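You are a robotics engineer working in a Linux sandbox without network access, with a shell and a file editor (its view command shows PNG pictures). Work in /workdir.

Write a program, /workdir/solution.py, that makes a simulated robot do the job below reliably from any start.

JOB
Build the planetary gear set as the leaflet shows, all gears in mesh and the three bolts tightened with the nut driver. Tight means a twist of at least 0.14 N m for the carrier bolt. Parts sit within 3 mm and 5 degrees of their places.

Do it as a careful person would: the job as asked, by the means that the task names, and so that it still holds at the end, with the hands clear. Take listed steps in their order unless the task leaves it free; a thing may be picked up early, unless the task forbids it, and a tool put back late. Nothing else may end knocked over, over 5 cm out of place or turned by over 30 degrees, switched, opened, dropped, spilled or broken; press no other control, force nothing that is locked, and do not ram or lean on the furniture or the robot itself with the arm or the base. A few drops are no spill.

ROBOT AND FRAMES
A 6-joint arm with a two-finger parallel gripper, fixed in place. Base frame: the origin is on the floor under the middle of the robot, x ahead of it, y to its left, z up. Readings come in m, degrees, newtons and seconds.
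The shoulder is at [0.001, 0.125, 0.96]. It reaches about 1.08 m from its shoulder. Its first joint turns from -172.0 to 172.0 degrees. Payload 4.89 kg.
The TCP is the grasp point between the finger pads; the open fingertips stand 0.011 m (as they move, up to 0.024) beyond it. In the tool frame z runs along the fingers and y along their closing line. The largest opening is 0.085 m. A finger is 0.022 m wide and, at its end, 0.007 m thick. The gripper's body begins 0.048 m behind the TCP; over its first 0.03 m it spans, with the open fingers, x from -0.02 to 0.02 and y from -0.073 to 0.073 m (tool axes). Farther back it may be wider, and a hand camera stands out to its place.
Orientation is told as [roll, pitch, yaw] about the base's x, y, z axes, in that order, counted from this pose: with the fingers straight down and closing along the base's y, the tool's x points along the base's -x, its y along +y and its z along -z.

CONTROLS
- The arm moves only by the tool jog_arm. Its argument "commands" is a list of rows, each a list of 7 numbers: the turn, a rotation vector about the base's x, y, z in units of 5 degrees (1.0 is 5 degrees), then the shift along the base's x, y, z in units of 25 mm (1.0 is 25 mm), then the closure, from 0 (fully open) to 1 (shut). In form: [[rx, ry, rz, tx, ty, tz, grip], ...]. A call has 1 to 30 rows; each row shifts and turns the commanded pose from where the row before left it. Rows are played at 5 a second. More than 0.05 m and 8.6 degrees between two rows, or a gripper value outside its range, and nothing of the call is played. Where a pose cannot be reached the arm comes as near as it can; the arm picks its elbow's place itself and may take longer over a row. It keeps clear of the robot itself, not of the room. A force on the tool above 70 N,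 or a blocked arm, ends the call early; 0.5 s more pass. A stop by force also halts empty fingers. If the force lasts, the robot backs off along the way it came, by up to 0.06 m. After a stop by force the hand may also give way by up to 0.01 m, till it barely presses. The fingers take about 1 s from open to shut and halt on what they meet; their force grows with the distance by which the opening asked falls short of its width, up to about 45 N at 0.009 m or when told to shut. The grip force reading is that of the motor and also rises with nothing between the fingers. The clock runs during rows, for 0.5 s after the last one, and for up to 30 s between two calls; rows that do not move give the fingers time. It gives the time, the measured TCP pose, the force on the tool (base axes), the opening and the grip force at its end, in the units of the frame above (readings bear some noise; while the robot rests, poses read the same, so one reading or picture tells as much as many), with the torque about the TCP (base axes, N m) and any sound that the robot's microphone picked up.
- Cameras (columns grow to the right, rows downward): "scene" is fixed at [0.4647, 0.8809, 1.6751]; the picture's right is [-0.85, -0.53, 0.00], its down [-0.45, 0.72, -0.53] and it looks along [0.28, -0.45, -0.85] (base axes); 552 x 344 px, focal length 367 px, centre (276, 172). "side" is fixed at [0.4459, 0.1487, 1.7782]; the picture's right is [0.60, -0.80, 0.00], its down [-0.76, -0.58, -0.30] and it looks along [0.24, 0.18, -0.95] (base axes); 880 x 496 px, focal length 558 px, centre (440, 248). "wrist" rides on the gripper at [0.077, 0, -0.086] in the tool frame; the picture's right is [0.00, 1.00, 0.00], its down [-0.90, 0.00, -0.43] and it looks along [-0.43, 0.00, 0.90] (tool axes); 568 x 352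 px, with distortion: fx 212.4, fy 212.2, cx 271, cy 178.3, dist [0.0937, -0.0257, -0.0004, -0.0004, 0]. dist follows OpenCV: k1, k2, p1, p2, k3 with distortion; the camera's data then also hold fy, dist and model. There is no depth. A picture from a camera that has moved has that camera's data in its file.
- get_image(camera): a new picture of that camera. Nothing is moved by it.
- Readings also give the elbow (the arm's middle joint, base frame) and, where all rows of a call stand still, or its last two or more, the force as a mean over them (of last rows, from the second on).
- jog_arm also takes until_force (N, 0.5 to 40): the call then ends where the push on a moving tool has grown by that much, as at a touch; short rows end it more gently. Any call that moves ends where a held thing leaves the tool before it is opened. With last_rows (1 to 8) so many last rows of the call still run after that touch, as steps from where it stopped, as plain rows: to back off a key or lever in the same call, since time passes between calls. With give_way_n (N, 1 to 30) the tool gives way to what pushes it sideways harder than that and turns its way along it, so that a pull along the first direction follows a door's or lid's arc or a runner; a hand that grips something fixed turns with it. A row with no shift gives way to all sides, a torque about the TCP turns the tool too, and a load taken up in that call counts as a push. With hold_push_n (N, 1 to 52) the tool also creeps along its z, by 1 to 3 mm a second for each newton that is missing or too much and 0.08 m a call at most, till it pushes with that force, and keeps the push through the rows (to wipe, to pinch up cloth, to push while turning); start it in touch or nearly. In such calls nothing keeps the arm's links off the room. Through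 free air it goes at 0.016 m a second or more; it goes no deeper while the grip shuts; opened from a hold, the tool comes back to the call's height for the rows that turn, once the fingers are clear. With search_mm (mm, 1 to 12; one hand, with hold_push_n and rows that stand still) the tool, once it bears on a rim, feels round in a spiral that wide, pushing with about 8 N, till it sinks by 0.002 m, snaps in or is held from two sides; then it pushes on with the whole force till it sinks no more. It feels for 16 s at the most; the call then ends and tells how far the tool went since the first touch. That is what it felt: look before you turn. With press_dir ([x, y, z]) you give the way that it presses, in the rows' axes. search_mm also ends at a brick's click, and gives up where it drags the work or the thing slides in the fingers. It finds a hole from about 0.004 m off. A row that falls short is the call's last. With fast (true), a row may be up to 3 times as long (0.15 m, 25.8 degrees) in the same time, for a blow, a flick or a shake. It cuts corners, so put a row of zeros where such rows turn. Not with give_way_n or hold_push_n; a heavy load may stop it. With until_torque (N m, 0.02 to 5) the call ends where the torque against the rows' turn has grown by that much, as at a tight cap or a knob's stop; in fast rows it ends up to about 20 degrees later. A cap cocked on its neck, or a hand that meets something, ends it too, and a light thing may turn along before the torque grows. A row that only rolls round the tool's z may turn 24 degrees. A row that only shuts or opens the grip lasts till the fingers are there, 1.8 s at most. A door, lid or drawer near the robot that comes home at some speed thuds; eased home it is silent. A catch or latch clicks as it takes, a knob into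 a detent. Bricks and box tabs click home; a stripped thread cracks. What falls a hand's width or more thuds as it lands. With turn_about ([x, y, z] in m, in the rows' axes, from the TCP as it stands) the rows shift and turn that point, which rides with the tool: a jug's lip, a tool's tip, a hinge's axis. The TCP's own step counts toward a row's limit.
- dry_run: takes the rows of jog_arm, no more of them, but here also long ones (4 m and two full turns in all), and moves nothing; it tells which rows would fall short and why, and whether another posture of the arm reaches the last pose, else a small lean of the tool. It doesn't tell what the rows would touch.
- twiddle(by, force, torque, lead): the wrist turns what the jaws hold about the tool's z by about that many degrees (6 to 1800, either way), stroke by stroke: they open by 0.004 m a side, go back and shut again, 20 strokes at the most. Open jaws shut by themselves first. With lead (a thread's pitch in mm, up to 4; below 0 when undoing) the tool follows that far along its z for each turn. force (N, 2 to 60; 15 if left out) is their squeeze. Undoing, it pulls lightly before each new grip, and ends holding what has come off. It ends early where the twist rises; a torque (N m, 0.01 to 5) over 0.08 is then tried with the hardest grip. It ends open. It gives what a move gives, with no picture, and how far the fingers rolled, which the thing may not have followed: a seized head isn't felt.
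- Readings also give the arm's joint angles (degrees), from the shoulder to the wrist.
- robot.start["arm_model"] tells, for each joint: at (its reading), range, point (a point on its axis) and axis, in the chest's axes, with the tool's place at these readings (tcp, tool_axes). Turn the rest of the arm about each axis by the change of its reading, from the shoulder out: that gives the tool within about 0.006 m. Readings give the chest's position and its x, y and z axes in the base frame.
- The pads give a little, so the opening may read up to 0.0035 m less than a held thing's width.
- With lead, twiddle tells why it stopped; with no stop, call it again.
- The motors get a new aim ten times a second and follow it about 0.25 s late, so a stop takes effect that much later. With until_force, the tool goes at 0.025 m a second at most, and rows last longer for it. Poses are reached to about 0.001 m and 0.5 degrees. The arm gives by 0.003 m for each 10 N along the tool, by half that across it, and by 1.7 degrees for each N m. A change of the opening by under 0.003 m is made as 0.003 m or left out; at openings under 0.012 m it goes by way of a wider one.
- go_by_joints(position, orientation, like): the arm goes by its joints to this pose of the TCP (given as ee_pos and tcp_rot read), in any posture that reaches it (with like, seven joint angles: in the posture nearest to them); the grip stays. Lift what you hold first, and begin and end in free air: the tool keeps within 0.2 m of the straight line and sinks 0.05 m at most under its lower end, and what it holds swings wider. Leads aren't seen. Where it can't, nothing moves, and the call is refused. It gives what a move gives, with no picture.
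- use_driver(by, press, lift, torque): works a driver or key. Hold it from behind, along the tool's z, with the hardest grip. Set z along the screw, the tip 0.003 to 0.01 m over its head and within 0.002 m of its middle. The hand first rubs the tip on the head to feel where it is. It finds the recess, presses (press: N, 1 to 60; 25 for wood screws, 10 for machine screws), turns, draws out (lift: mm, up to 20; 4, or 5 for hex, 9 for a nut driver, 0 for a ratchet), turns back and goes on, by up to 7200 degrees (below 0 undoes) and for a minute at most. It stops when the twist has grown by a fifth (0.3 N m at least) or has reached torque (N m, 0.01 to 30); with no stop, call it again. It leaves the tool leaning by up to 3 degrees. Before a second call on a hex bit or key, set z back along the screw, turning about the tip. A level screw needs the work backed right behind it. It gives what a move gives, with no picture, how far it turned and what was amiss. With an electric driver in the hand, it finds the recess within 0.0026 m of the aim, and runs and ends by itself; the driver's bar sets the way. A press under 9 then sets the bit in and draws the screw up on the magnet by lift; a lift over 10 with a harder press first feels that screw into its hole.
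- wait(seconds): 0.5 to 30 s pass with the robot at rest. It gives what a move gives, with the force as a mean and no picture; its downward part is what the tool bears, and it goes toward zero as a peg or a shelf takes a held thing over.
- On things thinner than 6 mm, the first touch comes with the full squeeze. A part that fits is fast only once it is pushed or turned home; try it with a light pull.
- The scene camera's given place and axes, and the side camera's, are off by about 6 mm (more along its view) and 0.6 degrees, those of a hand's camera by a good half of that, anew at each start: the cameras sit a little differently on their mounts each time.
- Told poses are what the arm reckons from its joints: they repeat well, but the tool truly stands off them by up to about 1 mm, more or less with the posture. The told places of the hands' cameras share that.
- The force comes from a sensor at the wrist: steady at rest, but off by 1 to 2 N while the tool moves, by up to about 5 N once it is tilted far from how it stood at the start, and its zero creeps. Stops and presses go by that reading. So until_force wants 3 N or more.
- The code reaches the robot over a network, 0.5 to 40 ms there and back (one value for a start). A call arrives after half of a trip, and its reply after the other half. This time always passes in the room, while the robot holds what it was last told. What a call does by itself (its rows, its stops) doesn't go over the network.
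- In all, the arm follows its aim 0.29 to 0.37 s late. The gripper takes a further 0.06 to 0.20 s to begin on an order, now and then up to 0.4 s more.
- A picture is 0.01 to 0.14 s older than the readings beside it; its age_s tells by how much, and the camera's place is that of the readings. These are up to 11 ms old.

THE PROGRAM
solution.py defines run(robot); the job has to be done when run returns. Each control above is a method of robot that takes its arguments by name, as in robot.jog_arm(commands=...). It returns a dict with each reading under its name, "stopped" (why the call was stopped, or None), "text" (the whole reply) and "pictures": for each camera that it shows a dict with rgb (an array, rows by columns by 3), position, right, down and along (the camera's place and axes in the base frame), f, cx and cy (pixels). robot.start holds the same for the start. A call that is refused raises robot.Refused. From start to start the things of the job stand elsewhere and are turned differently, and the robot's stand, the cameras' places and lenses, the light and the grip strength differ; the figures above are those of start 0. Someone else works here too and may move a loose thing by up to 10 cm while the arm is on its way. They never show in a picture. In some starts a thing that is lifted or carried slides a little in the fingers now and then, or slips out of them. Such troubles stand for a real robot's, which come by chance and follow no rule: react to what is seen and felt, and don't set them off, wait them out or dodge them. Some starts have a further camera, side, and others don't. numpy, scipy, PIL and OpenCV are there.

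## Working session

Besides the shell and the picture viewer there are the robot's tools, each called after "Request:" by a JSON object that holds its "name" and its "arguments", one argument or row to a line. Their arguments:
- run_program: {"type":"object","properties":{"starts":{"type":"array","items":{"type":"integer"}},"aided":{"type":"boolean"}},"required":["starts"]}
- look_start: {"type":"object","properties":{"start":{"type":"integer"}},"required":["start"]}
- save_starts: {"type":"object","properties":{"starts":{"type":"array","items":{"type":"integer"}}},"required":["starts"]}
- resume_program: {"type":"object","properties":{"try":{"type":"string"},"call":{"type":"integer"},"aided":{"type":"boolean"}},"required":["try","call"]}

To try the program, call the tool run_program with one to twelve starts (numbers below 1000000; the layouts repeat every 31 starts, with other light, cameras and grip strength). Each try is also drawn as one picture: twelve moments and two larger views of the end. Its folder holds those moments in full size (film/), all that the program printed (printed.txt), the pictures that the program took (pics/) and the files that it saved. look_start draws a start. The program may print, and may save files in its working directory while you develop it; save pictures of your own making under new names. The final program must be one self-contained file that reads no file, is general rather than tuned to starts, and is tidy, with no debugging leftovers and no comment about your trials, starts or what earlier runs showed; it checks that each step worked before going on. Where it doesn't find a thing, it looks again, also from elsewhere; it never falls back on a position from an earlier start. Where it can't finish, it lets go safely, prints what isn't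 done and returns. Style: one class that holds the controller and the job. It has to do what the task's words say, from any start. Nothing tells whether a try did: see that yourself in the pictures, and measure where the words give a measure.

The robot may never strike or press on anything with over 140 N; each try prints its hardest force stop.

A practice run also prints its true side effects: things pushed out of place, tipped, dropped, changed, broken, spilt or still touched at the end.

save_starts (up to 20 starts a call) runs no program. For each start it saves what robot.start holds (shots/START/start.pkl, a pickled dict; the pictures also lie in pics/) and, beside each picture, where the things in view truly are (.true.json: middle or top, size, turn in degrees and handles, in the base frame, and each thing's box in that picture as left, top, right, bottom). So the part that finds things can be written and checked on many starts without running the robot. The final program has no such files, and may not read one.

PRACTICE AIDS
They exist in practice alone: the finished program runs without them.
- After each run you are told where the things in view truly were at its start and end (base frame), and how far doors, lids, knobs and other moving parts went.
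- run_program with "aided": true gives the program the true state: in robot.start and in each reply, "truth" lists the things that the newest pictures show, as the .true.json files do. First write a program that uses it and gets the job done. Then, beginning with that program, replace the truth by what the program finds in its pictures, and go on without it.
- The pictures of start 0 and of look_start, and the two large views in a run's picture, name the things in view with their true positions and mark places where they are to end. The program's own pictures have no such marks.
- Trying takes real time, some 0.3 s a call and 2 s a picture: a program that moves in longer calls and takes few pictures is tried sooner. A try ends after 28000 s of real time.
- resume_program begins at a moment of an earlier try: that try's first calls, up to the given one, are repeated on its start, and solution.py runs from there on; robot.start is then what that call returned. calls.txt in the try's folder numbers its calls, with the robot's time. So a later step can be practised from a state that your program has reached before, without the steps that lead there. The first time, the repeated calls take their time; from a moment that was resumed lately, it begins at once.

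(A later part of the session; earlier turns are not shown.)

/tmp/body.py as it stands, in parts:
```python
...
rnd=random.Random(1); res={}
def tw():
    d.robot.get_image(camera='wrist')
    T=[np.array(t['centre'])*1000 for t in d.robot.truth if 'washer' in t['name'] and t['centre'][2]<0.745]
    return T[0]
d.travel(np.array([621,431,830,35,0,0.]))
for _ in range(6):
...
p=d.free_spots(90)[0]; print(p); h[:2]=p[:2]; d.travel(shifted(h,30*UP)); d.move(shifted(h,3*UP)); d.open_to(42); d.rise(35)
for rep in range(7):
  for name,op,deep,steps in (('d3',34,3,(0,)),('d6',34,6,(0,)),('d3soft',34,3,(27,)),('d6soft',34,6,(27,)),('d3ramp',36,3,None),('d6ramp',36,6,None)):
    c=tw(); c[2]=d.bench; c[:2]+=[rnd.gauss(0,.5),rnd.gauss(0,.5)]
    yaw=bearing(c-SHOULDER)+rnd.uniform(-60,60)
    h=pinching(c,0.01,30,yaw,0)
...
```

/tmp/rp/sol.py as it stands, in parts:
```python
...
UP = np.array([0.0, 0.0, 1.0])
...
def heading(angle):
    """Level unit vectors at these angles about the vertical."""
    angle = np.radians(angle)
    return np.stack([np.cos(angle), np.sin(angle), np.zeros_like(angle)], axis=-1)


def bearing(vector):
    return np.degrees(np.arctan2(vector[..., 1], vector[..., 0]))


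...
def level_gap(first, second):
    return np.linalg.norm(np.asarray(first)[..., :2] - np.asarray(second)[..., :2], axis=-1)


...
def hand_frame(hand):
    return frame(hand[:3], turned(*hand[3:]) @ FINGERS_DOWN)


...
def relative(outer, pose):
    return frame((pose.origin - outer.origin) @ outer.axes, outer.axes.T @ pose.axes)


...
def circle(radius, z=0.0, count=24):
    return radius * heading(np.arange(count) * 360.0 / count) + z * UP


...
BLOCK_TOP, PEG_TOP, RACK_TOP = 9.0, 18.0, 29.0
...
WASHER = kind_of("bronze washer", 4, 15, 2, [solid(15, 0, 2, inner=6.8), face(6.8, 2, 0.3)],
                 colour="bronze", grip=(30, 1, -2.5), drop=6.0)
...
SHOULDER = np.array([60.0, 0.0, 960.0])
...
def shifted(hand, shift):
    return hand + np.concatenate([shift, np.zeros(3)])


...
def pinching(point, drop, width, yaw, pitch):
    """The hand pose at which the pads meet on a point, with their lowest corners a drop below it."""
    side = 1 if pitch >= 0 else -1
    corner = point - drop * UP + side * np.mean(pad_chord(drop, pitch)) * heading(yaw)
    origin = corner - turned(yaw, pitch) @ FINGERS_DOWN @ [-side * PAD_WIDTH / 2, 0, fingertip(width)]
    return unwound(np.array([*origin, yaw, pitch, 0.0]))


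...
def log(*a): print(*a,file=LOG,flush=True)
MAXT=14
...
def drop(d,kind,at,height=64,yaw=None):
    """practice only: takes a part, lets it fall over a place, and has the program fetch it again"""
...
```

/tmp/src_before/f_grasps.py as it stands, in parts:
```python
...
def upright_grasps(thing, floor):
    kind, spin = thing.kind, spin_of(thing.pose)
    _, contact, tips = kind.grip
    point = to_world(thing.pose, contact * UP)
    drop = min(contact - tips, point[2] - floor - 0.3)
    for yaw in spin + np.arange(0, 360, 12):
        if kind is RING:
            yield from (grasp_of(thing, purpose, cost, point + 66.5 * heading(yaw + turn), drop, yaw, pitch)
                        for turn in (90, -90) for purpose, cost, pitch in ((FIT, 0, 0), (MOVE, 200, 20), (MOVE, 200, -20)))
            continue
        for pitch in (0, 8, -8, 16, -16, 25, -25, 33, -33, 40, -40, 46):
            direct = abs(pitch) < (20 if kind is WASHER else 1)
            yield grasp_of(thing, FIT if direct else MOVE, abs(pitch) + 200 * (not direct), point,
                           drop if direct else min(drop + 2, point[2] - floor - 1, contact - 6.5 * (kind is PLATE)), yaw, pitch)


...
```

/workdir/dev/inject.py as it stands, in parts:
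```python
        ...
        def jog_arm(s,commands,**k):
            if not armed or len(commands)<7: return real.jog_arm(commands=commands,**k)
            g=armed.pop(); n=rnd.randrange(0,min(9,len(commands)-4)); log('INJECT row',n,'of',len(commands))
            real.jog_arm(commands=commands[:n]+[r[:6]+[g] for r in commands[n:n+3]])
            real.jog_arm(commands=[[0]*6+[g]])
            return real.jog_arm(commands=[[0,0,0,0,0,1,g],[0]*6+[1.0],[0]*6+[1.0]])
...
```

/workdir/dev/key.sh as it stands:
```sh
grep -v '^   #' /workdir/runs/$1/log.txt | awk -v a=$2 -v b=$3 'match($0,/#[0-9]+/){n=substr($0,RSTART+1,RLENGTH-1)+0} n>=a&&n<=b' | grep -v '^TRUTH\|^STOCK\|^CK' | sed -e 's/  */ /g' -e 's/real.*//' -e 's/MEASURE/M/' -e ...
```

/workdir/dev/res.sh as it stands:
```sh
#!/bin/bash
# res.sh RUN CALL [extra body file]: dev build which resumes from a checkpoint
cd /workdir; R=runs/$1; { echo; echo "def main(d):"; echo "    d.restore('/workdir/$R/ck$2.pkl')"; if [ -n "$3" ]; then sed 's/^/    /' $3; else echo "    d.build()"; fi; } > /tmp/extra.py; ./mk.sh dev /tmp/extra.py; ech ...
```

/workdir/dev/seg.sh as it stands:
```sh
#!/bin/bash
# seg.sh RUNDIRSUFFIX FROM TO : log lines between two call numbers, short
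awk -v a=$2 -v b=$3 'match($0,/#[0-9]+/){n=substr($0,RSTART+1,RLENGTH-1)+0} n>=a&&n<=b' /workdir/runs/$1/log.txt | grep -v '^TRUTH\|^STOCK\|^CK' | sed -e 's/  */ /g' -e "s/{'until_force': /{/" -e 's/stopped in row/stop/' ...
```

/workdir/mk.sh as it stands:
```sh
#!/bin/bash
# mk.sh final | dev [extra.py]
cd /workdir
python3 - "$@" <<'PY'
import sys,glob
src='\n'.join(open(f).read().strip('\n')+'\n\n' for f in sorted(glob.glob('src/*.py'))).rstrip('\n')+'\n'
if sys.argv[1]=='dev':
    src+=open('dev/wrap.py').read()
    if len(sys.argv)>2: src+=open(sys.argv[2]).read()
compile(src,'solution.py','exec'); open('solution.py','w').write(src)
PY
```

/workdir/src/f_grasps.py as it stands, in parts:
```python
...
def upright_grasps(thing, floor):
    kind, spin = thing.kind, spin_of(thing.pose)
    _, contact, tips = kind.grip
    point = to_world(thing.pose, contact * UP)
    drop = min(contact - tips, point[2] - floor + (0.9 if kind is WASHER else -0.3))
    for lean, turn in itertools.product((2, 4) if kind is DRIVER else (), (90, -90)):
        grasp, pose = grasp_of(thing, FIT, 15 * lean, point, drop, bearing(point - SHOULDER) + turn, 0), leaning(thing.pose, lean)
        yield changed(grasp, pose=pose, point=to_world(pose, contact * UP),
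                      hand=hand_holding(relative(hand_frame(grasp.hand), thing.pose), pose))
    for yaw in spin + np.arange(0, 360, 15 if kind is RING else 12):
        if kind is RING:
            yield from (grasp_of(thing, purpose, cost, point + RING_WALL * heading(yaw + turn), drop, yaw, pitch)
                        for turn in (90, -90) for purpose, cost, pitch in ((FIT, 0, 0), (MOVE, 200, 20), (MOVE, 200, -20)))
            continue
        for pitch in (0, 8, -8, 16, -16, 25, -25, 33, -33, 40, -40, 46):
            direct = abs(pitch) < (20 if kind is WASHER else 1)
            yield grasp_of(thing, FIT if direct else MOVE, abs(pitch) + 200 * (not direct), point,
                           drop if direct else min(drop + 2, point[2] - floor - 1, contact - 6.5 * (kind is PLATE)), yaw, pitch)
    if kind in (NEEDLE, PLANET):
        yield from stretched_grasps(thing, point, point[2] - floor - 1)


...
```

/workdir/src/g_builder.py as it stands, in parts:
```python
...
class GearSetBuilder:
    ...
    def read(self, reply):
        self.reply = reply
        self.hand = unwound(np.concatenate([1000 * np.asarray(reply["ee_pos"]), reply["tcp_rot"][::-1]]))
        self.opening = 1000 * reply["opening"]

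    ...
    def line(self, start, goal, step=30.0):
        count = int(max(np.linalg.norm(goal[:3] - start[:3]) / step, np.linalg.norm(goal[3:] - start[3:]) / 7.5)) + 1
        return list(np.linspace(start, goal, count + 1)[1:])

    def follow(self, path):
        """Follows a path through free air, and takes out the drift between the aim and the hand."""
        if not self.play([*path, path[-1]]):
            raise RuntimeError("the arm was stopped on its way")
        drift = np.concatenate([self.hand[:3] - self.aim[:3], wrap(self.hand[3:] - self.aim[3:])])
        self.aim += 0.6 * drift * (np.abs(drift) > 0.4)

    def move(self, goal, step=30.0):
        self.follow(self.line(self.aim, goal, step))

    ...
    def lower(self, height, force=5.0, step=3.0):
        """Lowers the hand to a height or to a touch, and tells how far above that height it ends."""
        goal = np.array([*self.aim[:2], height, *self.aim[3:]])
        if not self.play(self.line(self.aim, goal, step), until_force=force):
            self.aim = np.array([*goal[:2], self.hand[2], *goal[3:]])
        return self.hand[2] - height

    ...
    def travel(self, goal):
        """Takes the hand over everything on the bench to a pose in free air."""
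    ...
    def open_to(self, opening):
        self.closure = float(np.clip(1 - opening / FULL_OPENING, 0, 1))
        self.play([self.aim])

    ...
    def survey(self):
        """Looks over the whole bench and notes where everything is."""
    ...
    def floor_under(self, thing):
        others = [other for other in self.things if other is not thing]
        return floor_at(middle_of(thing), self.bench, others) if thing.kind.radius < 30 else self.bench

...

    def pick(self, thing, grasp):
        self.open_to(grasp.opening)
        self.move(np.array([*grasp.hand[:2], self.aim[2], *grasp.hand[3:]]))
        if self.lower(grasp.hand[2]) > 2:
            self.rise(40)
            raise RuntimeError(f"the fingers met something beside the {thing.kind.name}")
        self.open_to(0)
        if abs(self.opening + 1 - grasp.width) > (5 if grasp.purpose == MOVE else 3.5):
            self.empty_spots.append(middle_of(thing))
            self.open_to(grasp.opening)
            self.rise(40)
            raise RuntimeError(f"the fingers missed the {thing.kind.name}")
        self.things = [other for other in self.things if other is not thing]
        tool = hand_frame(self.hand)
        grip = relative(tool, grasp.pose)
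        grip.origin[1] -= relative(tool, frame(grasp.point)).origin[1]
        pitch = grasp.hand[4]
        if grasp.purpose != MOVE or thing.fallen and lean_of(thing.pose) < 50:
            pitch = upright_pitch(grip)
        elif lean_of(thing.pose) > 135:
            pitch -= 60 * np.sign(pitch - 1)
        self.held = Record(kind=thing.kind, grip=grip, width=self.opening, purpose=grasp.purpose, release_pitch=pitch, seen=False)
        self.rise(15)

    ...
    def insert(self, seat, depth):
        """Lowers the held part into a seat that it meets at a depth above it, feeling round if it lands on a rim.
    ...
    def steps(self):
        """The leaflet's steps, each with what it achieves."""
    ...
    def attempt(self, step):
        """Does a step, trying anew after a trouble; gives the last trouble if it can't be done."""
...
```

```bash
cd /workdir && bash dev/seg.sh 041_start232 296 303 150; python3 - <<'E'
s=open('/tmp/body.py').read()
s=s[:s.index("d.travel(np.array([621")]+"p=np.array([740,-250,740.])\n"+s[s.index("for rep in range(7):"):]
s=s.replace("    yaw=bearing","    if level_gap(c,p)>60: print('washer strayed',c); break\n    yaw=bearing")
open('/tmp/body.py','w').write(s)
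E
bash dev/res.sh 036_start232 287 /tmp/body.py
```

```text
 #296 1 [620.9 431.1 763.3] [0.2 0.2 0. ] F [-0.5, -0.2, -0.2] M [0.01, -0.06, 0.01] op 29.6 17.5 
 #297 1 [620.9 431.1 763.3] [0.2 0.1 0. ] F [-0.8, 0.3, -0.2] M [-0.05, -0.12, 0.02] op 29.6 33.3 
 #298 6 [620.9 431. 832.8] [0.2 0.2 0. ] F [-0.2, 0.7, -1.4] M [-0.11, -0.04, 0.01] op 29.6 33.1 
 #299 29 [632.1 366.3 831.4] [0.2 0.1 0.1] F [-0.5, 0.1, -0.7] M [-0.02, -0.07, -0.01] op 0.0 19.0 stop 5: the held thing left the tool 
 #300 30 [710.1 -73.7 808.1] [ 0.2 -0.1 -0.2] F [-1.5, 5.7, 7.5] M [-0.22, -0.16, 0.0] op 0.0 28.0 
 #301 13 [ 725.8 -155.9 810.4] [-0.1 -0.5 -1.7] F [-0.9, 1.4, 0.9] M [-0.2, -0.05, -0.02] op 0.0 28.6 stop 8: the force on the tool passed its limit a
 #302 5 [ 744.2 -229.5 809.2] [ 0.1 -2. -2.5] F [-0.6, -1.2, 1.3] M [0.01, -0.08, 0.0] op 0.0 27.9 stop 5: the force on the tool passed its limit at 8
 #303 5 [ 745.4 -241.3 809.2] [ 0.2 -2.1 -1.3] F [-1.2, -0.7, 0.5] M [-0.02, -0.08, 0.0] op 0.0 28.4 stop 5: the force on the tool passed its limit at
runs/036_start232
```

Request:
{"name": "resume_program", "arguments": {
  "try": "runs/040_start232",
  "call": 313,
  "aided": true
}}

```text
start 232: the program ran to its end; ended at 1326 s after 458 calls; force stops 0; side effects: none; picture: runs/042_start232/film.png
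truly, at the start (base frame, m): planet carrier middle [0.606, 0.268, 0.757], turned 177.0 degrees; bronze thrust washer middle [0.569, 0.565, 0.759], turned -89.0 degrees; bronze thrust washer middle [0.57, 0.517, 0.759], turned -89.0 degrees; bronze thrust washer middle [0.57, 0.469, 0.759], turned -89.0 degrees; bronze thrust washer middle [0.571, 0.421, 0.759], turned -89.0 degrees; needle bearing middle [0.431, 0.551, 0.749], turned -153.0 degrees; planet gear middle [0.485, 0.326, 0.749], turned 76.0 degrees; needle bearing middle [0.783, 0.407, 0.749], turned -36.0 degrees; planet gear middle [0.585, -0.189, 0.749], turned -129.0 degrees; needle bearing middle [0.42, 0.428, 0.749], turned 37.0 degrees; planet gear middle [0.525, -0.12, 0.749], turned -176.0 degrees; sun gear middle [0.665, 0.404, 0.768], turned -53.0 degrees; ring gear middle [0.645, 0.077, 0.756], turned -54.0 degrees; carrier plate middle [0.799, 0.581, 0.75], turned 84.0 degrees; thrust bearing middle [0.479, -0.002, 0.745], turned -140.0 degrees; carrier bolt middle [0.473, 0.143, 0.747], turned 28.0 degrees
truly, at the end (base frame, m): planet carrier middle [0.606, 0.268, 0.757], turned 177.0 degrees; bronze thrust washer middle [0.564, 0.271, 0.751], turned 142.0 degrees; bronze thrust washer middle [0.628, 0.303, 0.751], turned -119.0 degrees; bronze thrust washer middle [0.742, -0.25, 0.741], turned -98.0 degrees; bronze thrust washer middle [0.606, 0.268, 0.751], turned -113.0 degrees; needle bearing middle [0.431, 0.551, 0.749], turned -153.0 degrees; planet gear middle [0.485, 0.326, 0.749], turned 76.0 degrees; needle bearing middle [0.783, 0.407, 0.749], turned -36.0 degrees; planet gear middle [0.585, -0.189, 0.749], turned -129.0 degrees; needle bearing middle [0.42, 0.428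, 0.749], turned 37.0 degrees; planet gear middle [0.525, -0.12, 0.749], turned -176.0 degrees; sun gear middle [0.665, 0.404, 0.768], turned -53.0 degrees; ring gear middle [0.645, 0.077, 0.756], turned -54.0 degrees; carrier plate middle [0.799, 0.581, 0.75], turned 84.0 degrees; thrust bearing middle [0.479, -0.002, 0.745], turned -140.0 degrees; carrier bolt middle [0.473, 0.143, 0.747], turned 28.0 degrees
d3 -- F6 763.6 g33 | -- F4 766.0 g3 | OK F6 763.5 g34 | -- F6 765.6 g26 | -- F7 766.0 g12 | -- F7 763.5 g33 | OK F7 763.4 g34
d6 OK F12 763.7 g34 | -- F10 765.6 g7 | OK F12 763.5 g35 | -- F12 765.6 g25 | -- F13 765.5 g25 | OK F13 763.4 g34 | -- F15 763.6 g33
d3soft OK F6 763.6 g20 | OK F6 763.4 g17 | -- F6 765.5 g0 | OK F6 763.4 g20 | -- F6 763.5 g20 | OK F7 763.4 g21 | -- F7 765.3 g5
d6soft OK F13 763.5 g20 | OK F13 763.2 g19 | -- F13 765.3 g2 | -- F13 765.8 g0 | OK F12 763.4 g20 | -- F13 765.1 g2 | -- F13 763.5 g20
d3ramp OK F6 763.5 g19 | -- F6 763.8 g19 | -- F6 763.5 g19 | OK F8 763.5 g21 | -- F7 763.4 g19 | OK F7 763.3 g19 | -- F6 763.8 g20
d6ramp -- F13 763.5 g20 | -- F11 763.5 g19 | -- F12 763.5 g19 | -- F15 763.4 g20 | OK F12 763.6 g19 | OK F13 763.5 g20 | -- F10 763.6 g20
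```

```bash
cd /workdir && python3 - <<'E'
s=open('/tmp/body.py').read()
s=s[:s.index("for rep in range(7):")]+"""for rep in range(7):
  for name,deep,end,pitch in (('d1-27',1,27,0),('d3-27',3,27,0),('d3-24',3,24,0),('d6-27',6,27,0),('p8',3,27,8),('p16',3,27,16)):
    c=tw(); c[2]=d.bench; c[:2]+=[rnd.gauss(0,.5),rnd.gauss(0,.5)]
    if level_gap(c,p)>60: print('washer strayed',c); break
    yaw=bearing(c-SHOULDER)+rnd.uniform(-60,60)
    h=pinching(c+1.5*bool(pitch)*heading(yaw),0.01,30,yaw,pitch)
    d.open_to(36); d.move(shifted(h,8*UP)); d.move(shifted(h,-deep*UP),3); roll=d.hand[5]
    d.closure=1-end/85; d.read(d.robot.jog_arm(commands=[[0]*6+[1-o/85] for o in [*range(35,end-1,-1),end]]))
    g=d.reply['grasp_force']; o=d.opening
    d.move(shifted(h,6*UP),3); g1=d.reply['grasp_force']; d.follow([shifted(h,x) for x in [*circle(15,8,6)]*8]); g2=d.reply['grasp_force']; ok=g2>8
    d.move(shifted(np.array([*p[:2],*h[2:]]),6*UP))
    d.open_to(42); d.move(shifted(h,40*UP))
    res.setdefault(name,[]).append('%s %.1f g%.0f,%.0f,%.0f'%('OK' if ok else '--',o,g,g1,g2))
for k,v in res.items(): print(k,' | '.join(v))
"""
open('/tmp/body.py','w').write(s)
E
bash dev/res.sh 036_start232 287 /tmp/body.py
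```

```text
runs/036_start232
```

Request:
{"name": "resume_program", "arguments": {
  "try": "runs/040_start232",
  "call": 313,
  "aided": true
}}

```text
start 232: the program ran to its end; ended at 1720 s after 472 calls; force stops 0; side effects: none; picture: runs/043_start232/film.png
truly, at the start (base frame, m): planet carrier middle [0.606, 0.268, 0.757], turned 177.0 degrees; bronze thrust washer middle [0.569, 0.565, 0.759], turned -89.0 degrees; bronze thrust washer middle [0.57, 0.517, 0.759], turned -89.0 degrees; bronze thrust washer middle [0.57, 0.469, 0.759], turned -89.0 degrees; bronze thrust washer middle [0.571, 0.421, 0.759], turned -89.0 degrees; needle bearing middle [0.431, 0.551, 0.749], turned -153.0 degrees; planet gear middle [0.485, 0.326, 0.749], turned 76.0 degrees; needle bearing middle [0.783, 0.407, 0.749], turned -36.0 degrees; planet gear middle [0.585, -0.189, 0.749], turned -129.0 degrees; needle bearing middle [0.42, 0.428, 0.749], turned 37.0 degrees; planet gear middle [0.525, -0.12, 0.749], turned -176.0 degrees; sun gear middle [0.665, 0.404, 0.768], turned -53.0 degrees; ring gear middle [0.645, 0.077, 0.756], turned -54.0 degrees; carrier plate middle [0.799, 0.581, 0.75], turned 84.0 degrees; thrust bearing middle [0.479, -0.002, 0.745], turned -140.0 degrees; carrier bolt middle [0.473, 0.143, 0.747], turned 28.0 degrees
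truly, at the end (base frame, m): planet carrier middle [0.606, 0.268, 0.757], turned 177.0 degrees; bronze thrust washer middle [0.564, 0.271, 0.751], turned 142.0 degrees; bronze thrust washer middle [0.628, 0.303, 0.751], turned -119.0 degrees; bronze thrust washer middle [0.744, -0.251, 0.741], turned -104.0 degrees; bronze thrust washer middle [0.606, 0.268, 0.751], turned -113.0 degrees; needle bearing middle [0.431, 0.551, 0.749], turned -153.0 degrees; planet gear middle [0.485, 0.326, 0.749], turned 76.0 degrees; needle bearing middle [0.783, 0.407, 0.749], turned -36.0 degrees; planet gear middle [0.585, -0.189, 0.749], turned -129.0 degrees; needle bearing middle [0.42, 0.428, 0.749], turned 37.0 degrees; planet gear middle [0.525, -0.12, 0.749], turned -176.0 degrees; sun gear middle [0.665, 0.404, 0.768], turned -53.0 degrees; ring gear middle [0.645, 0.077, 0.756], turned -54.0 degrees; carrier plate middle [0.799, 0.581, 0.75], turned 84.0 degrees; thrust bearing middle [0.479, -0.002, 0.745], turned -140.0 degrees; carrier bolt middle [0.473, 0.143, 0.747], turned 28.0 degrees
d1-27 -- 29.6 g20,0,0 | -- 27.9 g5,0,0 | -- 26.8 g0,0,0 | -- 26.8 g0,0,0 | -- 26.0 g0,0,0 | -- 26.0 g0,0,0 | -- 29.6 g20,0,0
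d3-27 OK 29.6 g19,20,19 | -- 29.6 g19,0,0 | -- 29.6 g21,20,0 | OK 29.3 g20,20,20 | -- 26.4 g0,0,0 | -- 27.9 g1,0,0 | -- 29.6 g20,20,0
d3-24 OK 29.3 g20,20,20 | OK 29.3 g20,20,20 | -- 20.4 g3,0,0 | -- 24.4 g0,0,0 | -- 24.4 g0,0,0 | -- 24.4 g1,0,0 | -- 29.6 g20,19,0
d6-27 -- 29.6 g20,19,0 | -- 29.6 g20,19,0 | -- 29.6 g19,18,0 | OK 29.6 g19,19,19 | -- 27.6 g1,0,0 | -- 29.3 g20,0,0 | -- 29.3 g19,0,0
p8 OK 29.3 g19,19,19 | OK 29.3 g19,19,19 | -- 26.8 g0,0,0 | -- 27.6 g0,0,0 | -- 27.2 g1,0,0 | OK 29.3 g19,20,19 | OK 29.3 g19,20,20
p16 -- 24.4 g3,0,0 | OK 29.3 g20,20,20 | -- 27.2 g0,0,0 | -- 26.8 g0,0,0 | -- 27.2 g0,0,0 | OK 29.3 g20,20,20 | -- 26.8 g0,0,0
```

```bash
cd /workdir && python3 - <<'E'
s=open('/tmp/body.py').read()
a=s.index("  for name,deep,end,pitch"); b=s.index("\n",a)
s=s[:a]+"  for pitch,deep,past in ((4,6,3),(8,6,1.5),(8,6,3.5),(8,10,2),(8,6,0),(0,10,0),(0,6,9),(16,8,1.5)):\n    end=26; name=(pitch,deep,past)"+s[b:]
s=s.replace("c+1.5*bool(pitch)*heading(yaw)","c+past*heading(yaw)").replace("]*8])","]*4])").replace("'%s %.1f g%.0f,%.0f,%.0f'%('OK' if ok else '--',o,g,g1,g2)","''.join('x' if q>8 else '.' for q in (g,g1,g2))").replace("range(7)","range(9)")
open('/tmp/body.py','w').write(s)
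E
bash dev/res.sh 036_start232 287 /tmp/body.py
```

```text
runs/036_start232
```

Request:
{"name": "resume_program", "arguments": {
  "try": "runs/040_start232",
  "call": 313,
  "aided": true
}}

```text
start 232: the program ran to its end; ended at 2106 s after 723 calls; force stops 0; side effects: none; picture: runs/044_start232/film.png
truly, at the start (base frame, m): planet carrier middle [0.606, 0.268, 0.757], turned 177.0 degrees; bronze thrust washer middle [0.569, 0.565, 0.759], turned -89.0 degrees; bronze thrust washer middle [0.57, 0.517, 0.759], turned -89.0 degrees; bronze thrust washer middle [0.57, 0.469, 0.759], turned -89.0 degrees; bronze thrust washer middle [0.571, 0.421, 0.759], turned -89.0 degrees; needle bearing middle [0.431, 0.551, 0.749], turned -153.0 degrees; planet gear middle [0.485, 0.326, 0.749], turned 76.0 degrees; needle bearing middle [0.783, 0.407, 0.749], turned -36.0 degrees; planet gear middle [0.585, -0.189, 0.749], turned -129.0 degrees; needle bearing middle [0.42, 0.428, 0.749], turned 37.0 degrees; planet gear middle [0.525, -0.12, 0.749], turned -176.0 degrees; sun gear middle [0.665, 0.404, 0.768], turned -53.0 degrees; ring gear middle [0.645, 0.077, 0.756], turned -54.0 degrees; carrier plate middle [0.799, 0.581, 0.75], turned 84.0 degrees; thrust bearing middle [0.479, -0.002, 0.745], turned -140.0 degrees; carrier bolt middle [0.473, 0.143, 0.747], turned 28.0 degrees
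truly, at the end (base frame, m): planet carrier middle [0.606, 0.268, 0.757], turned 177.0 degrees; bronze thrust washer middle [0.564, 0.271, 0.751], turned 142.0 degrees; bronze thrust washer middle [0.628, 0.303, 0.751], turned -119.0 degrees; bronze thrust washer middle [0.76, -0.257, 0.741], turned -94.0 degrees; bronze thrust washer middle [0.606, 0.268, 0.751], turned -113.0 degrees; needle bearing middle [0.431, 0.551, 0.749], turned -153.0 degrees; planet gear middle [0.485, 0.326, 0.749], turned 76.0 degrees; needle bearing middle [0.783, 0.407, 0.749], turned -36.0 degrees; planet gear middle [0.585, -0.189, 0.749], turned -129.0 degrees; needle bearing middle [0.42, 0.428, 0.749], turned 37.0 degrees; planet gear middle [0.525, -0.12, 0.749], turned -176.0 degrees; sun gear middle [0.665, 0.404, 0.768], turned -53.0 degrees; ring gear middle [0.645, 0.077, 0.756], turned -54.0 degrees; carrier plate middle [0.799, 0.581, 0.75], turned 84.0 degrees; thrust bearing middle [0.479, -0.002, 0.745], turned -140.0 degrees; carrier bolt middle [0.473, 0.143, 0.747], turned 28.0 degrees
(4, 6, 3) ... | ... | ... | ... | ... | ... | ... | ... | ...
(8, 6, 1.5) xxx | ... | ... | ... | ... | ... | ... | ... | ...
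(8, 6, 3.5) x.. | ... | ... | ... | ... | ... | ... | ... | ...
(8, 10, 2) ... | xxx | ... | ... | ... | ... | ... | ... | ...
(8, 6, 0) ... | ... | ... | ... | ... | ... | ... | ... | ...
(0, 10, 0) xx. | ... | ... | ... | ... | ... | ... | ... | ...
(0, 6, 9) ... | ... | ... | ... | ... | ... | ... | ... | ...
(16, 8, 1.5) xxx | ... | ... | ... | ... | ... | ... | ... | ...
```

```bash
cd /workdir && bash dev/seg.sh 044_start232 478 500 150; tail -16 /tmp/body.py; ls runs/044_start232/pics | tail -2
```

```text
 #478 1 [ 740.6 -252.6 781.6] [-76.9 7.8 0.1] F [0.1, -0.1, -0.9] M [0.05, 0.01, 0.02] op 41.6 0.1 
 #479 3 [ 741.2 -257.9 815.3] [-76.9 7.8 0.1] F [-0.5, 0.1, -1.2] M [0.02, -0.06, -0.01] op 41.6 0.1 
 #481 1 [ 741.2 -257.9 815.4] [-76.9 7.8 0.1] F [-0.3, 0.2, -1.4] M [0.0, -0.04, -0.02] op 35.6 0.0 
 #482 8 [ 737.5 -257.8 783.4] [-31.5 7.8 0.3] F [-0.2, 0.1, -0.4] M [-0.01, -0.02, 0.01] op 35.6 0.2 
 #483 8 [ 737.5 -258.1 765.1] [-31.5 7.8 0.3] F [-0.1, 0.1, -0.4] M [0.0, -0.03, 0.01] op 35.6 0.1 
 #484 11 [ 738.1 -258.5 766.5] [-31.5 7.6 0.4] F [-1.3, 0.2, 3.0] M [-0.02, -0.07, 0.0] op 26.0 0.1 
 #485 7 [ 737.3 -257.7 781.3] [-31.5 7.7 0.3] F [0.0, 0.3, -1.2] M [-0.01, 0.02, -0.01] op 26.4 0.1 
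 #486 25 [ 745. -270.8 783. ] [-31.5 7.7 0.3] F [-0.8, 0.0, -1.4] M [0.03, -0.1, -0.01] op 26.4 0.1 
 #487 2 [ 740.4 -252.6 781.4] [-31.5 7.7 0.3] F [-0.2, -0.2, -0.8] M [0.04, -0.01, 0.01] op 26.4 0.0 
 #488 1 [ 740.4 -252.6 781.5] [-31.5 7.7 0.3] F [-0.2, 0.1, -0.6] M [0.0, -0.01, 0.01] op 42.4 0.1 
 #489 3 [ 737.4 -257.5 815.3] [-31.5 7.7 0.3] F [-0.4, 0.7, -1.2] M [-0.07, -0.04, -0.01] op 42.4 0.0 
 #491 1 [ 737.4 -257.5 815.3] [-31.5 7.7 0.3] F [-0.2, 0.6, -1.4] M [-0.06, -0.01, -0.02] op 36.4 0.1 
 #492 6 [ 735.3 -261.8 783.5] [3.4 7.9 0.3] F [-0.6, 0.5, -0.8] M [-0.05, -0.07, 0.01] op 36.4 0.0 
 #493 6 [ 734.9 -261.9 769.2] [3.3 7.9 0.3] F [-0.5, 0.6, -0.6] M [-0.08, -0.05, 0.01] op 36.4 0.1 
 #494 11 [ 734.9 -261.8 769.2] [3.3 7.9 0.3] F [-0.4, 0.4, -0.6] M [-0.04, -0.04, 0.01] op 26.4 0.1 
 #495 6 [ 735. -261.6 781.7] [3.3 7.9 0.3] F [-0.6, 0.3, -1.3] M [-0.02, -0.06, -0.02] op 26.4 0.0 
 #496 25 [ 742.8 -274.4 783.4] [3.3 8. 0.3] F [-1.3, 0.5, -1.4] M [-0.07, -0.15, -0.01] op 26.4 0.0 
 #497 2 [ 740.3 -252.3 781.4] [3.3 7.9 0.2] F [-0.5, 0.1, -0.9] M [0.0, -0.05, 0.0] op 26.4 0.0 
 #498 1 [ 740.3 -252.3 781.4] [3.3 7.9 0.3] F [-0.5, -0.3, -1.0] M [0.05, -0.05, -0.01] op 42.4 0.0 
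 #499 3 [ 735.2 -261.5 815.2] [3.3 7.9 0.2] F [-0.7, 0.8, -1.8] M [-0.1, -0.06, 0.01] op 42.4 0.0 
p=np.array([740,-250,740.])
for rep in range(9):
  for pitch,deep,past in ((4,6,3),(8,6,1.5),(8,6,3.5),(8,10,2),(8,6,0),(0,10,0),(0,6,9),(16,8,1.5)):
    end=26; name=(pitch,deep,past)
    c=tw(); c[2]=d.bench; c[:2]+=[rnd.gauss(0,.5),rnd.gauss(0,.5)]
    if level_gap(c,p)>60: print('washer strayed',c); break
    yaw=bearing(c-SHOULDER)+rnd.uniform(-60,60)
    h=pinching(c+past*heading(yaw),0.01,30,yaw,pitch)
    d.open_to(36); d.move(shifted(h,8*UP)); d.move(shifted(h,-deep*UP),3); roll=d.hand[5]
    d.closure=1-end/85; d.read(d.robot.jog_arm(commands=[[0]*6+[1-o/85] for o in [*range(35,end-1,-1),end]]))
    g=d.reply['grasp_force']; o=d.opening
    d.move(shifted(h,6*UP),3); g1=d.reply['grasp_force']; d.follow([shifted(h,x) for x in [*circle(15,8,6)]*4]); g2=d.reply['grasp_force']; ok=g2>8
    d.move(shifted(np.array([*p[:2],*h[2:]]),6*UP))
    d.open_to(42); d.move(shifted(h,40*UP))
    res.setdefault(name,[]).append(''.join('x' if q>8 else '.' for q in (g,g1,g2)))
for k,v in res.items(): print(k,' | '.join(v))
998_wrist.json
998_wrist.png
```

```bash
cd /workdir && sed -i 's/^    d.open_to(36); d.move(shifted(h,8\*UP));/    d.open_to(36); d.move(shifted(h,8*UP)); d.aim=d.hand.copy(); d.move(shifted(h,8*UP)); d.aim=d.hand.copy();/' /tmp/body.py && sed -i 's/range(9)/range(8)/' /tmp/body.py && bash dev/res.sh 036_start232 287 /tmp/body.py
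```

```text
runs/036_start232
```

Request:
{"name": "resume_program", "arguments": {
  "try": "runs/040_start232",
  "call": 313,
  "aided": true
}}

```text
start 232: the program ran to its end; ended at 2067 s after 734 calls; force stops 0; side effects: none; picture: runs/045_start232/film.png
truly, at the start (base frame, m): planet carrier middle [0.606, 0.268, 0.757], turned 177.0 degrees; bronze thrust washer middle [0.569, 0.565, 0.759], turned -89.0 degrees; bronze thrust washer middle [0.57, 0.517, 0.759], turned -89.0 degrees; bronze thrust washer middle [0.57, 0.469, 0.759], turned -89.0 degrees; bronze thrust washer middle [0.571, 0.421, 0.759], turned -89.0 degrees; needle bearing middle [0.431, 0.551, 0.749], turned -153.0 degrees; planet gear middle [0.485, 0.326, 0.749], turned 76.0 degrees; needle bearing middle [0.783, 0.407, 0.749], turned -36.0 degrees; planet gear middle [0.585, -0.189, 0.749], turned -129.0 degrees; needle bearing middle [0.42, 0.428, 0.749], turned 37.0 degrees; planet gear middle [0.525, -0.12, 0.749], turned -176.0 degrees; sun gear middle [0.665, 0.404, 0.768], turned -53.0 degrees; ring gear middle [0.645, 0.077, 0.756], turned -54.0 degrees; carrier plate middle [0.799, 0.581, 0.75], turned 84.0 degrees; thrust bearing middle [0.479, -0.002, 0.745], turned -140.0 degrees; carrier bolt middle [0.473, 0.143, 0.747], turned 28.0 degrees
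truly, at the end (base frame, m): planet carrier middle [0.606, 0.268, 0.757], turned 177.0 degrees; bronze thrust washer middle [0.564, 0.271, 0.751], turned 142.0 degrees; bronze thrust washer middle [0.628, 0.303, 0.751], turned -119.0 degrees; bronze thrust washer middle [0.741, -0.252, 0.741], turned -113.0 degrees; bronze thrust washer middle [0.606, 0.268, 0.751], turned -113.0 degrees; needle bearing middle [0.431, 0.551, 0.749], turned -153.0 degrees; planet gear middle [0.485, 0.326, 0.749], turned 76.0 degrees; needle bearing middle [0.783, 0.407, 0.749], turned -36.0 degrees; planet gear middle [0.585, -0.189, 0.749], turned -129.0 degrees; needle bearing middle [0.42, 0.428, 0.749], turned 37.0 degrees; planet gear middle [0.525, -0.12, 0.749], turned -176.0 degrees; sun gear middle [0.665, 0.404, 0.768], turned -53.0 degrees; ring gear middle [0.645, 0.077, 0.756], turned -54.0 degrees; carrier plate middle [0.799, 0.581, 0.75], turned 84.0 degrees; thrust bearing middle [0.479, -0.002, 0.745], turned -140.0 degrees; carrier bolt middle [0.473, 0.143, 0.747], turned 28.0 degrees
(4, 6, 3) x.. | xxx | xxx | x.. | x.. | xxx | ... | xxx
(8, 6, 1.5) xxx | ... | xxx | ... | ... | ... | xxx | x..
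(8, 6, 3.5) xxx | ... | x.. | x.. | ... | x.. | x.. | xxx
(8, 10, 2) xxx | xxx | x.. | xxx | x.. | xxx | x.. | xxx
(8, 6, 0) xxx | xxx | ... | x.. | xx. | x.. | x.. | xxx
(0, 10, 0) ... | xxx | xx. | xxx | .xx | xxx | xx. | x..
(0, 6, 9) ... | ... | xx. | xxx | .x. | ... | xxx | x..
(16, 8, 1.5) x.. | ... | x.. | ... | xxx | x.. | x.. | xxx
```

```bash
cd /workdir && python3 - <<'E'
import sys
sys.path.insert(0,'dev'); from ed import *
sub('src/f_grasps.py',"point[2] - floor + (0.9 if kind is WASHER else -0.3))","point[2] - floor - 0.3)")
p='src/g_builder.py'
sub(p,'''    def pick(self, thing, grasp):
''','''    def shut(self):
        """Shuts the fingers, and gives the tool's frame at the grip."""
        self.open_to(0)
        return hand_frame(self.hand)

    def pinch_off_surface(self, grasp):
        """Pinches a washer that lies flat on a surface, and gives the tool's frame at the grip.

        The fingertips get little hold of it, so they press on the surface, shut softly
        and try anew until it stays in them for a while, just off the surface.
        """
        above = shifted(grasp.hand, 6 * UP)
        for _ in range(8):
            self.open_to(grasp.width + 7)
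            self.move(above)
            self.lower(grasp.hand[2] - 8, 15)
            for play in (3, 0, -3, -6):
                self.open_to(grasp.width + play)
            tool = hand_frame(self.hand)
            self.play(self.line(self.aim, above, 3) + [above] * 24)
            if self.opening > grasp.width - 2:
                break
        return tool

    def pick(self, thing, grasp):
''')
sub(p,'''        self.open_to(0)
        if abs(self.opening + 1''','''        flat = thing.kind is WASHER and self.floor_under(thing) < self.bench + PEG_TOP
        tool = self.pinch_off_surface(grasp) if flat else self.shut()
        if abs(self.opening + 1''')
sub(p,'''        tool = hand_frame(self.hand)
        grip = relative(tool, grasp.pose)''','''        grip = relative(tool, grasp.pose)''')
E
cat > /tmp/body.py <<'E'
global MAXT; MAXT=30
d.attempt(lambda: d.survey())
for at in ([700,-130,740],[985,230,740],[575,500,740],[720,470,740],[420,200,740]): drop(d,WASHER,np.array(at,float),30)
st=d.steps(); print(d.attempt(st[0][1]))
E
bash dev/res.sh 036_start232 287 /tmp/body.py
```

```text
runs/036_start232
```

Request:
{"name": "resume_program", "arguments": {
  "try": "runs/040_start232",
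  "call": 313,
  "aided": true
}}

```text
start 232: the program ran to its end; ended at 1132 s after 215 calls; force stops 1, the hardest at 74 N; side effects: none; picture: runs/046_start232/film.png
truly, at the start (base frame, m): planet carrier middle [0.606, 0.268, 0.757], turned 177.0 degrees; bronze thrust washer middle [0.569, 0.565, 0.759], turned -89.0 degrees; bronze thrust washer middle [0.57, 0.517, 0.759], turned -89.0 degrees; bronze thrust washer middle [0.57, 0.469, 0.759], turned -89.0 degrees; bronze thrust washer middle [0.571, 0.421, 0.759], turned -89.0 degrees; needle bearing middle [0.431, 0.551, 0.749], turned -153.0 degrees; planet gear middle [0.485, 0.326, 0.749], turned 76.0 degrees; needle bearing middle [0.783, 0.407, 0.749], turned -36.0 degrees; planet gear middle [0.585, -0.189, 0.749], turned -129.0 degrees; needle bearing middle [0.42, 0.428, 0.749], turned 37.0 degrees; planet gear middle [0.525, -0.12, 0.749], turned -176.0 degrees; sun gear middle [0.665, 0.404, 0.768], turned -53.0 degrees; ring gear middle [0.645, 0.077, 0.756], turned -54.0 degrees; carrier plate middle [0.799, 0.581, 0.75], turned 84.0 degrees; thrust bearing middle [0.479, -0.002, 0.745], turned -140.0 degrees; carrier bolt middle [0.473, 0.143, 0.747], turned 28.0 degrees
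truly, at the end (base frame, m): planet carrier middle [0.606, 0.268, 0.757], turned 177.0 degrees; bronze thrust washer middle [0.564, 0.271, 0.751], turned 142.0 degrees; bronze thrust washer middle [0.628, 0.303, 0.751], turned -119.0 degrees; bronze thrust washer middle [0.714, -0.14, 0.741], turned -77.0 degrees; bronze thrust washer middle [0.606, 0.268, 0.751], turned -113.0 degrees; needle bearing middle [0.431, 0.551, 0.749], turned -153.0 degrees; planet gear middle [0.485, 0.326, 0.749], turned 76.0 degrees; needle bearing middle [0.783, 0.407, 0.749], turned -36.0 degrees; planet gear middle [0.585, -0.189, 0.749], turned -129.0 degrees; needle bearing middle [0.42, 0.428, 0.749], turned 37.0 degrees; planet gear middle [0.525, -0.12, 0.749], turned -176.0 degrees; sun gear middle [0.665, 0.404, 0.768], turned -53.0 degrees; ring gear middle [0.645, 0.077, 0.756], turned -54.0 degrees; carrier plate middle [0.799, 0.581, 0.75], turned 84.0 degrees; thrust bearing middle [0.479, -0.002, 0.745], turned -140.0 degrees; carrier bolt middle [0.473, 0.143, 0.747], turned 28.0 degrees
le "solution.py", line 1121, in follow
    if not self.play([*path, path[-1]]):
           ~~~~~~~~~^^^^^^^^^^^^^^^^^^^
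  File "solution.py", line 1109, in play
    raise RuntimeError(f"the {self.slip.kind.name} slipped out of the fingers")
RuntimeError: the bronze washer slipped out of the fingers
```

```bash
cd /workdir && grep "PICK\|TROUBLE\|DROP\|jog \(2[6-9]\|30\) .* 7[67][0-9]\.[0-9 ]*\] \[\|limit" runs/046_start232/log.txt | sed 's/  */ /g' | cut -c1-200; grep -B5 -A3 "limit" runs/046_start232/log.txt | sed 's/  */ /g' | cut -c1-170;  grep "^   #" runs/046_start232/log.txt | tail -4 | sed 's/  */ /g' | cut -c1-170
```

```text
DROPTEST bronze washer [ 700. -130. 740.]
TROUBLE #324 RuntimeError('there is no bronze washer in sight that the fingers can take') in ['<lambda>', 'take']
PICK #371 bronze washer fit cost 0.1 [ 732.67 -223.14 763.49 -24. 0. 0. ] 42
 #382 jog 27 t=880 [ 732.8 -222.9 769.3] [-23.7 0. 0.1] F [-0.3, -0.2, -1.2] M [0.03, -0.06, 0.0] op 24.4 0.0 
 #390 jog 27 t=898 [ 732.7 -223.9 769. ] [-23.7 0. 0.1] F [-0.4, 0.1, -1.1] M [-0.01, -0.06, -0.01] op 24.8 0.1 
 #398 jog 27 t=915 [ 732.8 -222.6 769.4] [-23.7 0. 0. ] F [-0.3, 0.3, -1.3] M [-0.03, -0.05, -0.01] op 23.7 0.1 
 #406 jog 26 t=932 [ 732.7 -222.8 767.7] [-23.7 0. 0.1] F [-0.3, 0.2, -1.2] M [-0.01, -0.05, 0.0] op 24.1 0.0 
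 #414 jog 27 t=950 [ 732.5 -222.9 768.6] [-23.7 0. 0.1] F [-0.8, 0.0, -1.2] M [0.01, -0.14, -0.01] op 24.1 0.1 
 #422 jog 27 t=967 [ 732.5 -222.8 769.2] [-23.6 0. 0.1] F [-0.4, 0.4, -1.1] M [-0.05, -0.07, -0.01] op 24.8 0.0 
 #430 jog 27 t=984 [ 732.3 -222.8 769. ] [-23.6 0. 0.1] F [-0.4, 0.1, -1.5] M [-0.01, -0.08, -0.01] op 24.4 0.0 
 #438 jog 27 t=1000 [ 732.7 -223.1 769.1] [-24.1 0. 0. ] F [-0.1, 0.0, -1.2] M [0.02, -0.02, 0.0] op 24.8 0.1 
TROUBLE #440 RuntimeError('the fingers missed the bronze washer') in ['<lambda>', 'take', 'pick', 'pick']
PICK #488 bronze washer fit cost 0.1 [ 700.09 -181.11 763.49 -12. 0. 0. ] 42
 #499 jog 27 t=1128 [ 699.7 -181. 768.6] [-11.9 -0.1 0. ] F [-0.3, 0.3, -1.6] M [-0.03, -0.04, -0.02] op 29.6 18.9 
 #501 jog 14 t=1132 [ 706.3 -131.8 826.7] [-11.3 -1. 5. ] F [-0.7, -0.1, 2.2] M [0.13, -0.05, 0.0] op 23.1 0.7 stopped in row 14: the force on the tool passed its limit at 74 N (the readings are from 
 #497 jog 1 t=1121 [ 700. -181. 763.2] [-11.9 -0.1 0.1] F [-0.9, 0.9, 2.1] M [-0.03, -0.08, -0.01] op 29.6 19.2 
 #498 jog 1 t=1122 [ 700. -181. 763.2] [-11.9 -0.1 0. ] F [-0.6, 0.8, 2.5] M [0.01, -0.03, -0.02] op 29.6 19.1 
 #499 jog 27 t=1128 [ 699.7 -181. 768.6] [-11.9 -0.1 0. ] F [-0.3, 0.3, -1.6] M [-0.03, -0.04, -0.02] op 29.6 18.9 
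 #500 jog 3 t=1129 [ 699.9 -180.9 784.3] [-11.9 -0.1 0. ] F [-0.4, 0.4, -1.3] M [-0.04, -0.05, -0.02] op 29.6 19.2 
CK 500
 #501 jog 14 t=1132 [ 706.3 -131.8 826.7] [-11.3 -1. 5. ] F [-0.7, -0.1, 2.2] M [0.13, -0.05, 0.0] op 23.1 0.7 stopped in row 14: the force on the tool passed its limit a
Traceback (most recent call last):
 File "solution.py", line 1956, in run
 try: main(d)
```

```bash
cd /workdir && bash dev/key.sh 046_start232 365 372 170; bash dev/seg.sh 046_start232 377 381 130;  bash dev/seg.sh 046_start232 385 389 130; grep STOCK runs/046_start232/log.txt | tail -1 | sed 's/ L0//g' | cut -c1-900; cat > /tmp/body.py <<'E'
global MAXT; MAXT=30
d.attempt(lambda: d.survey())
for at in ([760,-260,740],[985,230,740],[530,490,740],[720,500,740],[800,200,740]): drop(d,WASHER,np.array(at,float),45)
st=d.steps(); print(d.attempt(st[0][1]))
E
bash dev/res.sh 036_start232 287 /tmp/body.py
```

```text
M #371 bronze washer 0.44 [ 732.67 -223.14 740.95] moved [ 0.19 0.01 -0.14] lean 0.0 spin 0.0 TRUE d=[ 32.67 -41.14 -0.05] tilt 0 
PICK #371 bronze washer fit cost 0.1 [ 732.67 -223.14 763.49 -24. 0. 0. ] 42
 #377 5 {15} [ 732.9 -223. 762.5] [-23.7 0. 0.1] F [-0.2, 0.4, 0.5] M [-0.01, -0.04, 0.01] op 37.2 0.1 stop 5: FORCE 
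 #378 1 [ 732.8 -223. 763. ] [-23.7 0. 0.1] F [-0.7, 0.2, 1.9] M [0.02, -0.06, -0.01] op 33.1 0.1 
 #379 1 [ 732.9 -223.1 763.6] [-23.7 0. 0.1] F [-0.8, 0.0, 3.0] M [0.04, -0.07, 0.01] op 28.3 0.3 
 #380 1 [ 733. -223.1 763.7] [-23.7 0. 0.1] F [-0.6, 0.6, 3.9] M [0.03, -0.01, 0.0] op 26.4 0.1 
 #381 1 [ 733. -223. 763.8] [-23.7 0. 0.1] F [-0.9, 0.9, 3.8] M [0.01, -0.05, 0.01] op 24.4 0.0 
 #385 5 {15} [ 732.8 -222.9 762.5] [-23.7 0. 0.1] F [-0.3, 0.4, 1.2] M [-0.04, -0.08, 0.0] op 37.6 0.0 stop 5: FORCE 
 #386 1 [ 732.6 -223.1 763. ] [-23.7 0. 0.1] F [-1.2, -0.8, 1.8] M [-0.01, -0.09, 0.01] op 33.5 0.1 
 #387 1 [ 732.9 -223.5 763.5] [-23.7 0. 0.1] F [-0.9, -0.1, 3.3] M [-0.01, -0.06, 0.0] op 28.9 1.6 
 #388 1 [ 733. -223.2 763.6] [-23.7 0. 0.1] F [-1.0, 0.3, 4.5] M [0.0, -0.05, 0.01] op 26.8 0.0 
 #389 1 [ 733. -222.6 763.6] [-23.7 0. 0.1] F [-1.0, 0.4, 4.2] M [0.02, -0.05, -0.01] op 24.4 0.1 
STOCK #482 19 views; wooden block 0.81 [542 493 754]; carrier plate 0.85 [798 581 750]; carrier 0.78 [605 269 757]; ring gear 0.76 [645  77 756]; nut driver 0.76 [704 -80 825]; driver's stand 0.38 [702 -81 754]; thrust bearing 0.88 [478  -2 745]; planet gear 0.82 [ 585 -189  749]; planet gear 0.80 [ 524 -120  749]; planet gear 0.79 [485 327 748]; sun gear 0.75 [665 404 756]; bronze washer 0.94 [ 700 -182  741]; needle bearing 0.86 [430 551 749]; needle bearing 0.79 [782 407 749]; needle bearing 0.81 [419 428 749]; bolt 0.55 [433 473 747] L98; bolt 0.44 [746 426 748] L99; bolt 0.39 [471 143 748] L95; needle bearing 0.26 [495 412 746] L98; bolt 0.27 [493 459 759] L103
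runs/036_start232
```

```bash
cd /workdir && python3 - <<'E'
import sys
sys.path.insert(0,'dev'); from ed import *
p='src/g_builder.py'
sub(p,'''            self.lower(grasp.hand[2] - 8, 15)
''','''            self.lower(grasp.hand[2] - 4)
            self.play([shifted(self.aim, -5 * UP)])
''')
import glob,re,collections,numpy as np
R=collections.defaultdict(lambda:([],[]))
for f in sorted(glob.glob('runs/0*/log.txt')):
    if int(f[5:8])<22: continue
    for l in open(f):
        m=re.match(r'MEASURE #\d+ (.*?) (0\.\d+) .*lean ([\d.]+) .*TRUE d=\[(.*?)\]',l)
        if m: R[m[1],float(m[3])>45][int(np.linalg.norm([float(x) for x in m[4].split()][:2])>8)].append(float(m[2]))
for k,(g,b) in sorted(R.items()): print(k,len(g),sorted(g)[:7],'bad',sorted(b)[:8])
E
python3 -c "
import cv2; a=cv2.imread('/workdir/runs/046_start232/sheet0.png'); cv2.imwrite('/tmp/o.png',a[:240,:720])"
```

```text
('bolt', False) 56 [0.37, 0.37, 0.43, 0.44, 0.44, 0.45, 0.45] bad [0.38, 0.39, 0.39, 0.39, 0.4, 0.41, 0.41, 0.42]
('bolt', True) 127 [0.31, 0.35, 0.38, 0.4, 0.42, 0.45, 0.45] bad [0.3, 0.36, 0.37, 0.38, 0.39, 0.42, 0.43, 0.44]
('bronze washer', False) 315 [0.52, 0.54, 0.55, 0.57, 0.59, 0.6, 0.62] bad [0.44]
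('carrier', False) 1279 [0.44, 0.44, 0.44, 0.48, 0.48, 0.49, 0.49] bad []
('carrier plate', False) 124 [0.48, 0.5, 0.5, 0.5, 0.51, 0.81, 0.81] bad []
('needle bearing', False) 261 [0.6, 0.61, 0.61, 0.62, 0.62, 0.63, 0.63] bad [0.36, 0.4, 0.41]
('needle bearing', True) 13 [0.54, 0.63, 0.65, 0.65, 0.68, 0.69, 0.7] bad [0.28, 0.29]
('planet gear', False) 232 [0.72, 0.73, 0.73, 0.73, 0.73, 0.73, 0.73] bad []
('ring gear', False) 110 [0.31, 0.37, 0.54, 0.56, 0.56, 0.56, 0.57] bad []
('sun gear', False) 93 [0.48, 0.55, 0.55, 0.56, 0.56, 0.59, 0.59] bad [0.45, 0.5, 0.63]
('sun gear', True) 3 [0.52, 0.55, 0.65] bad []
('thrust bearing', False) 49 [0.89, 0.89, 0.89, 0.89, 0.89, 0.89, 0.9] bad [0.45, 0.46]
```

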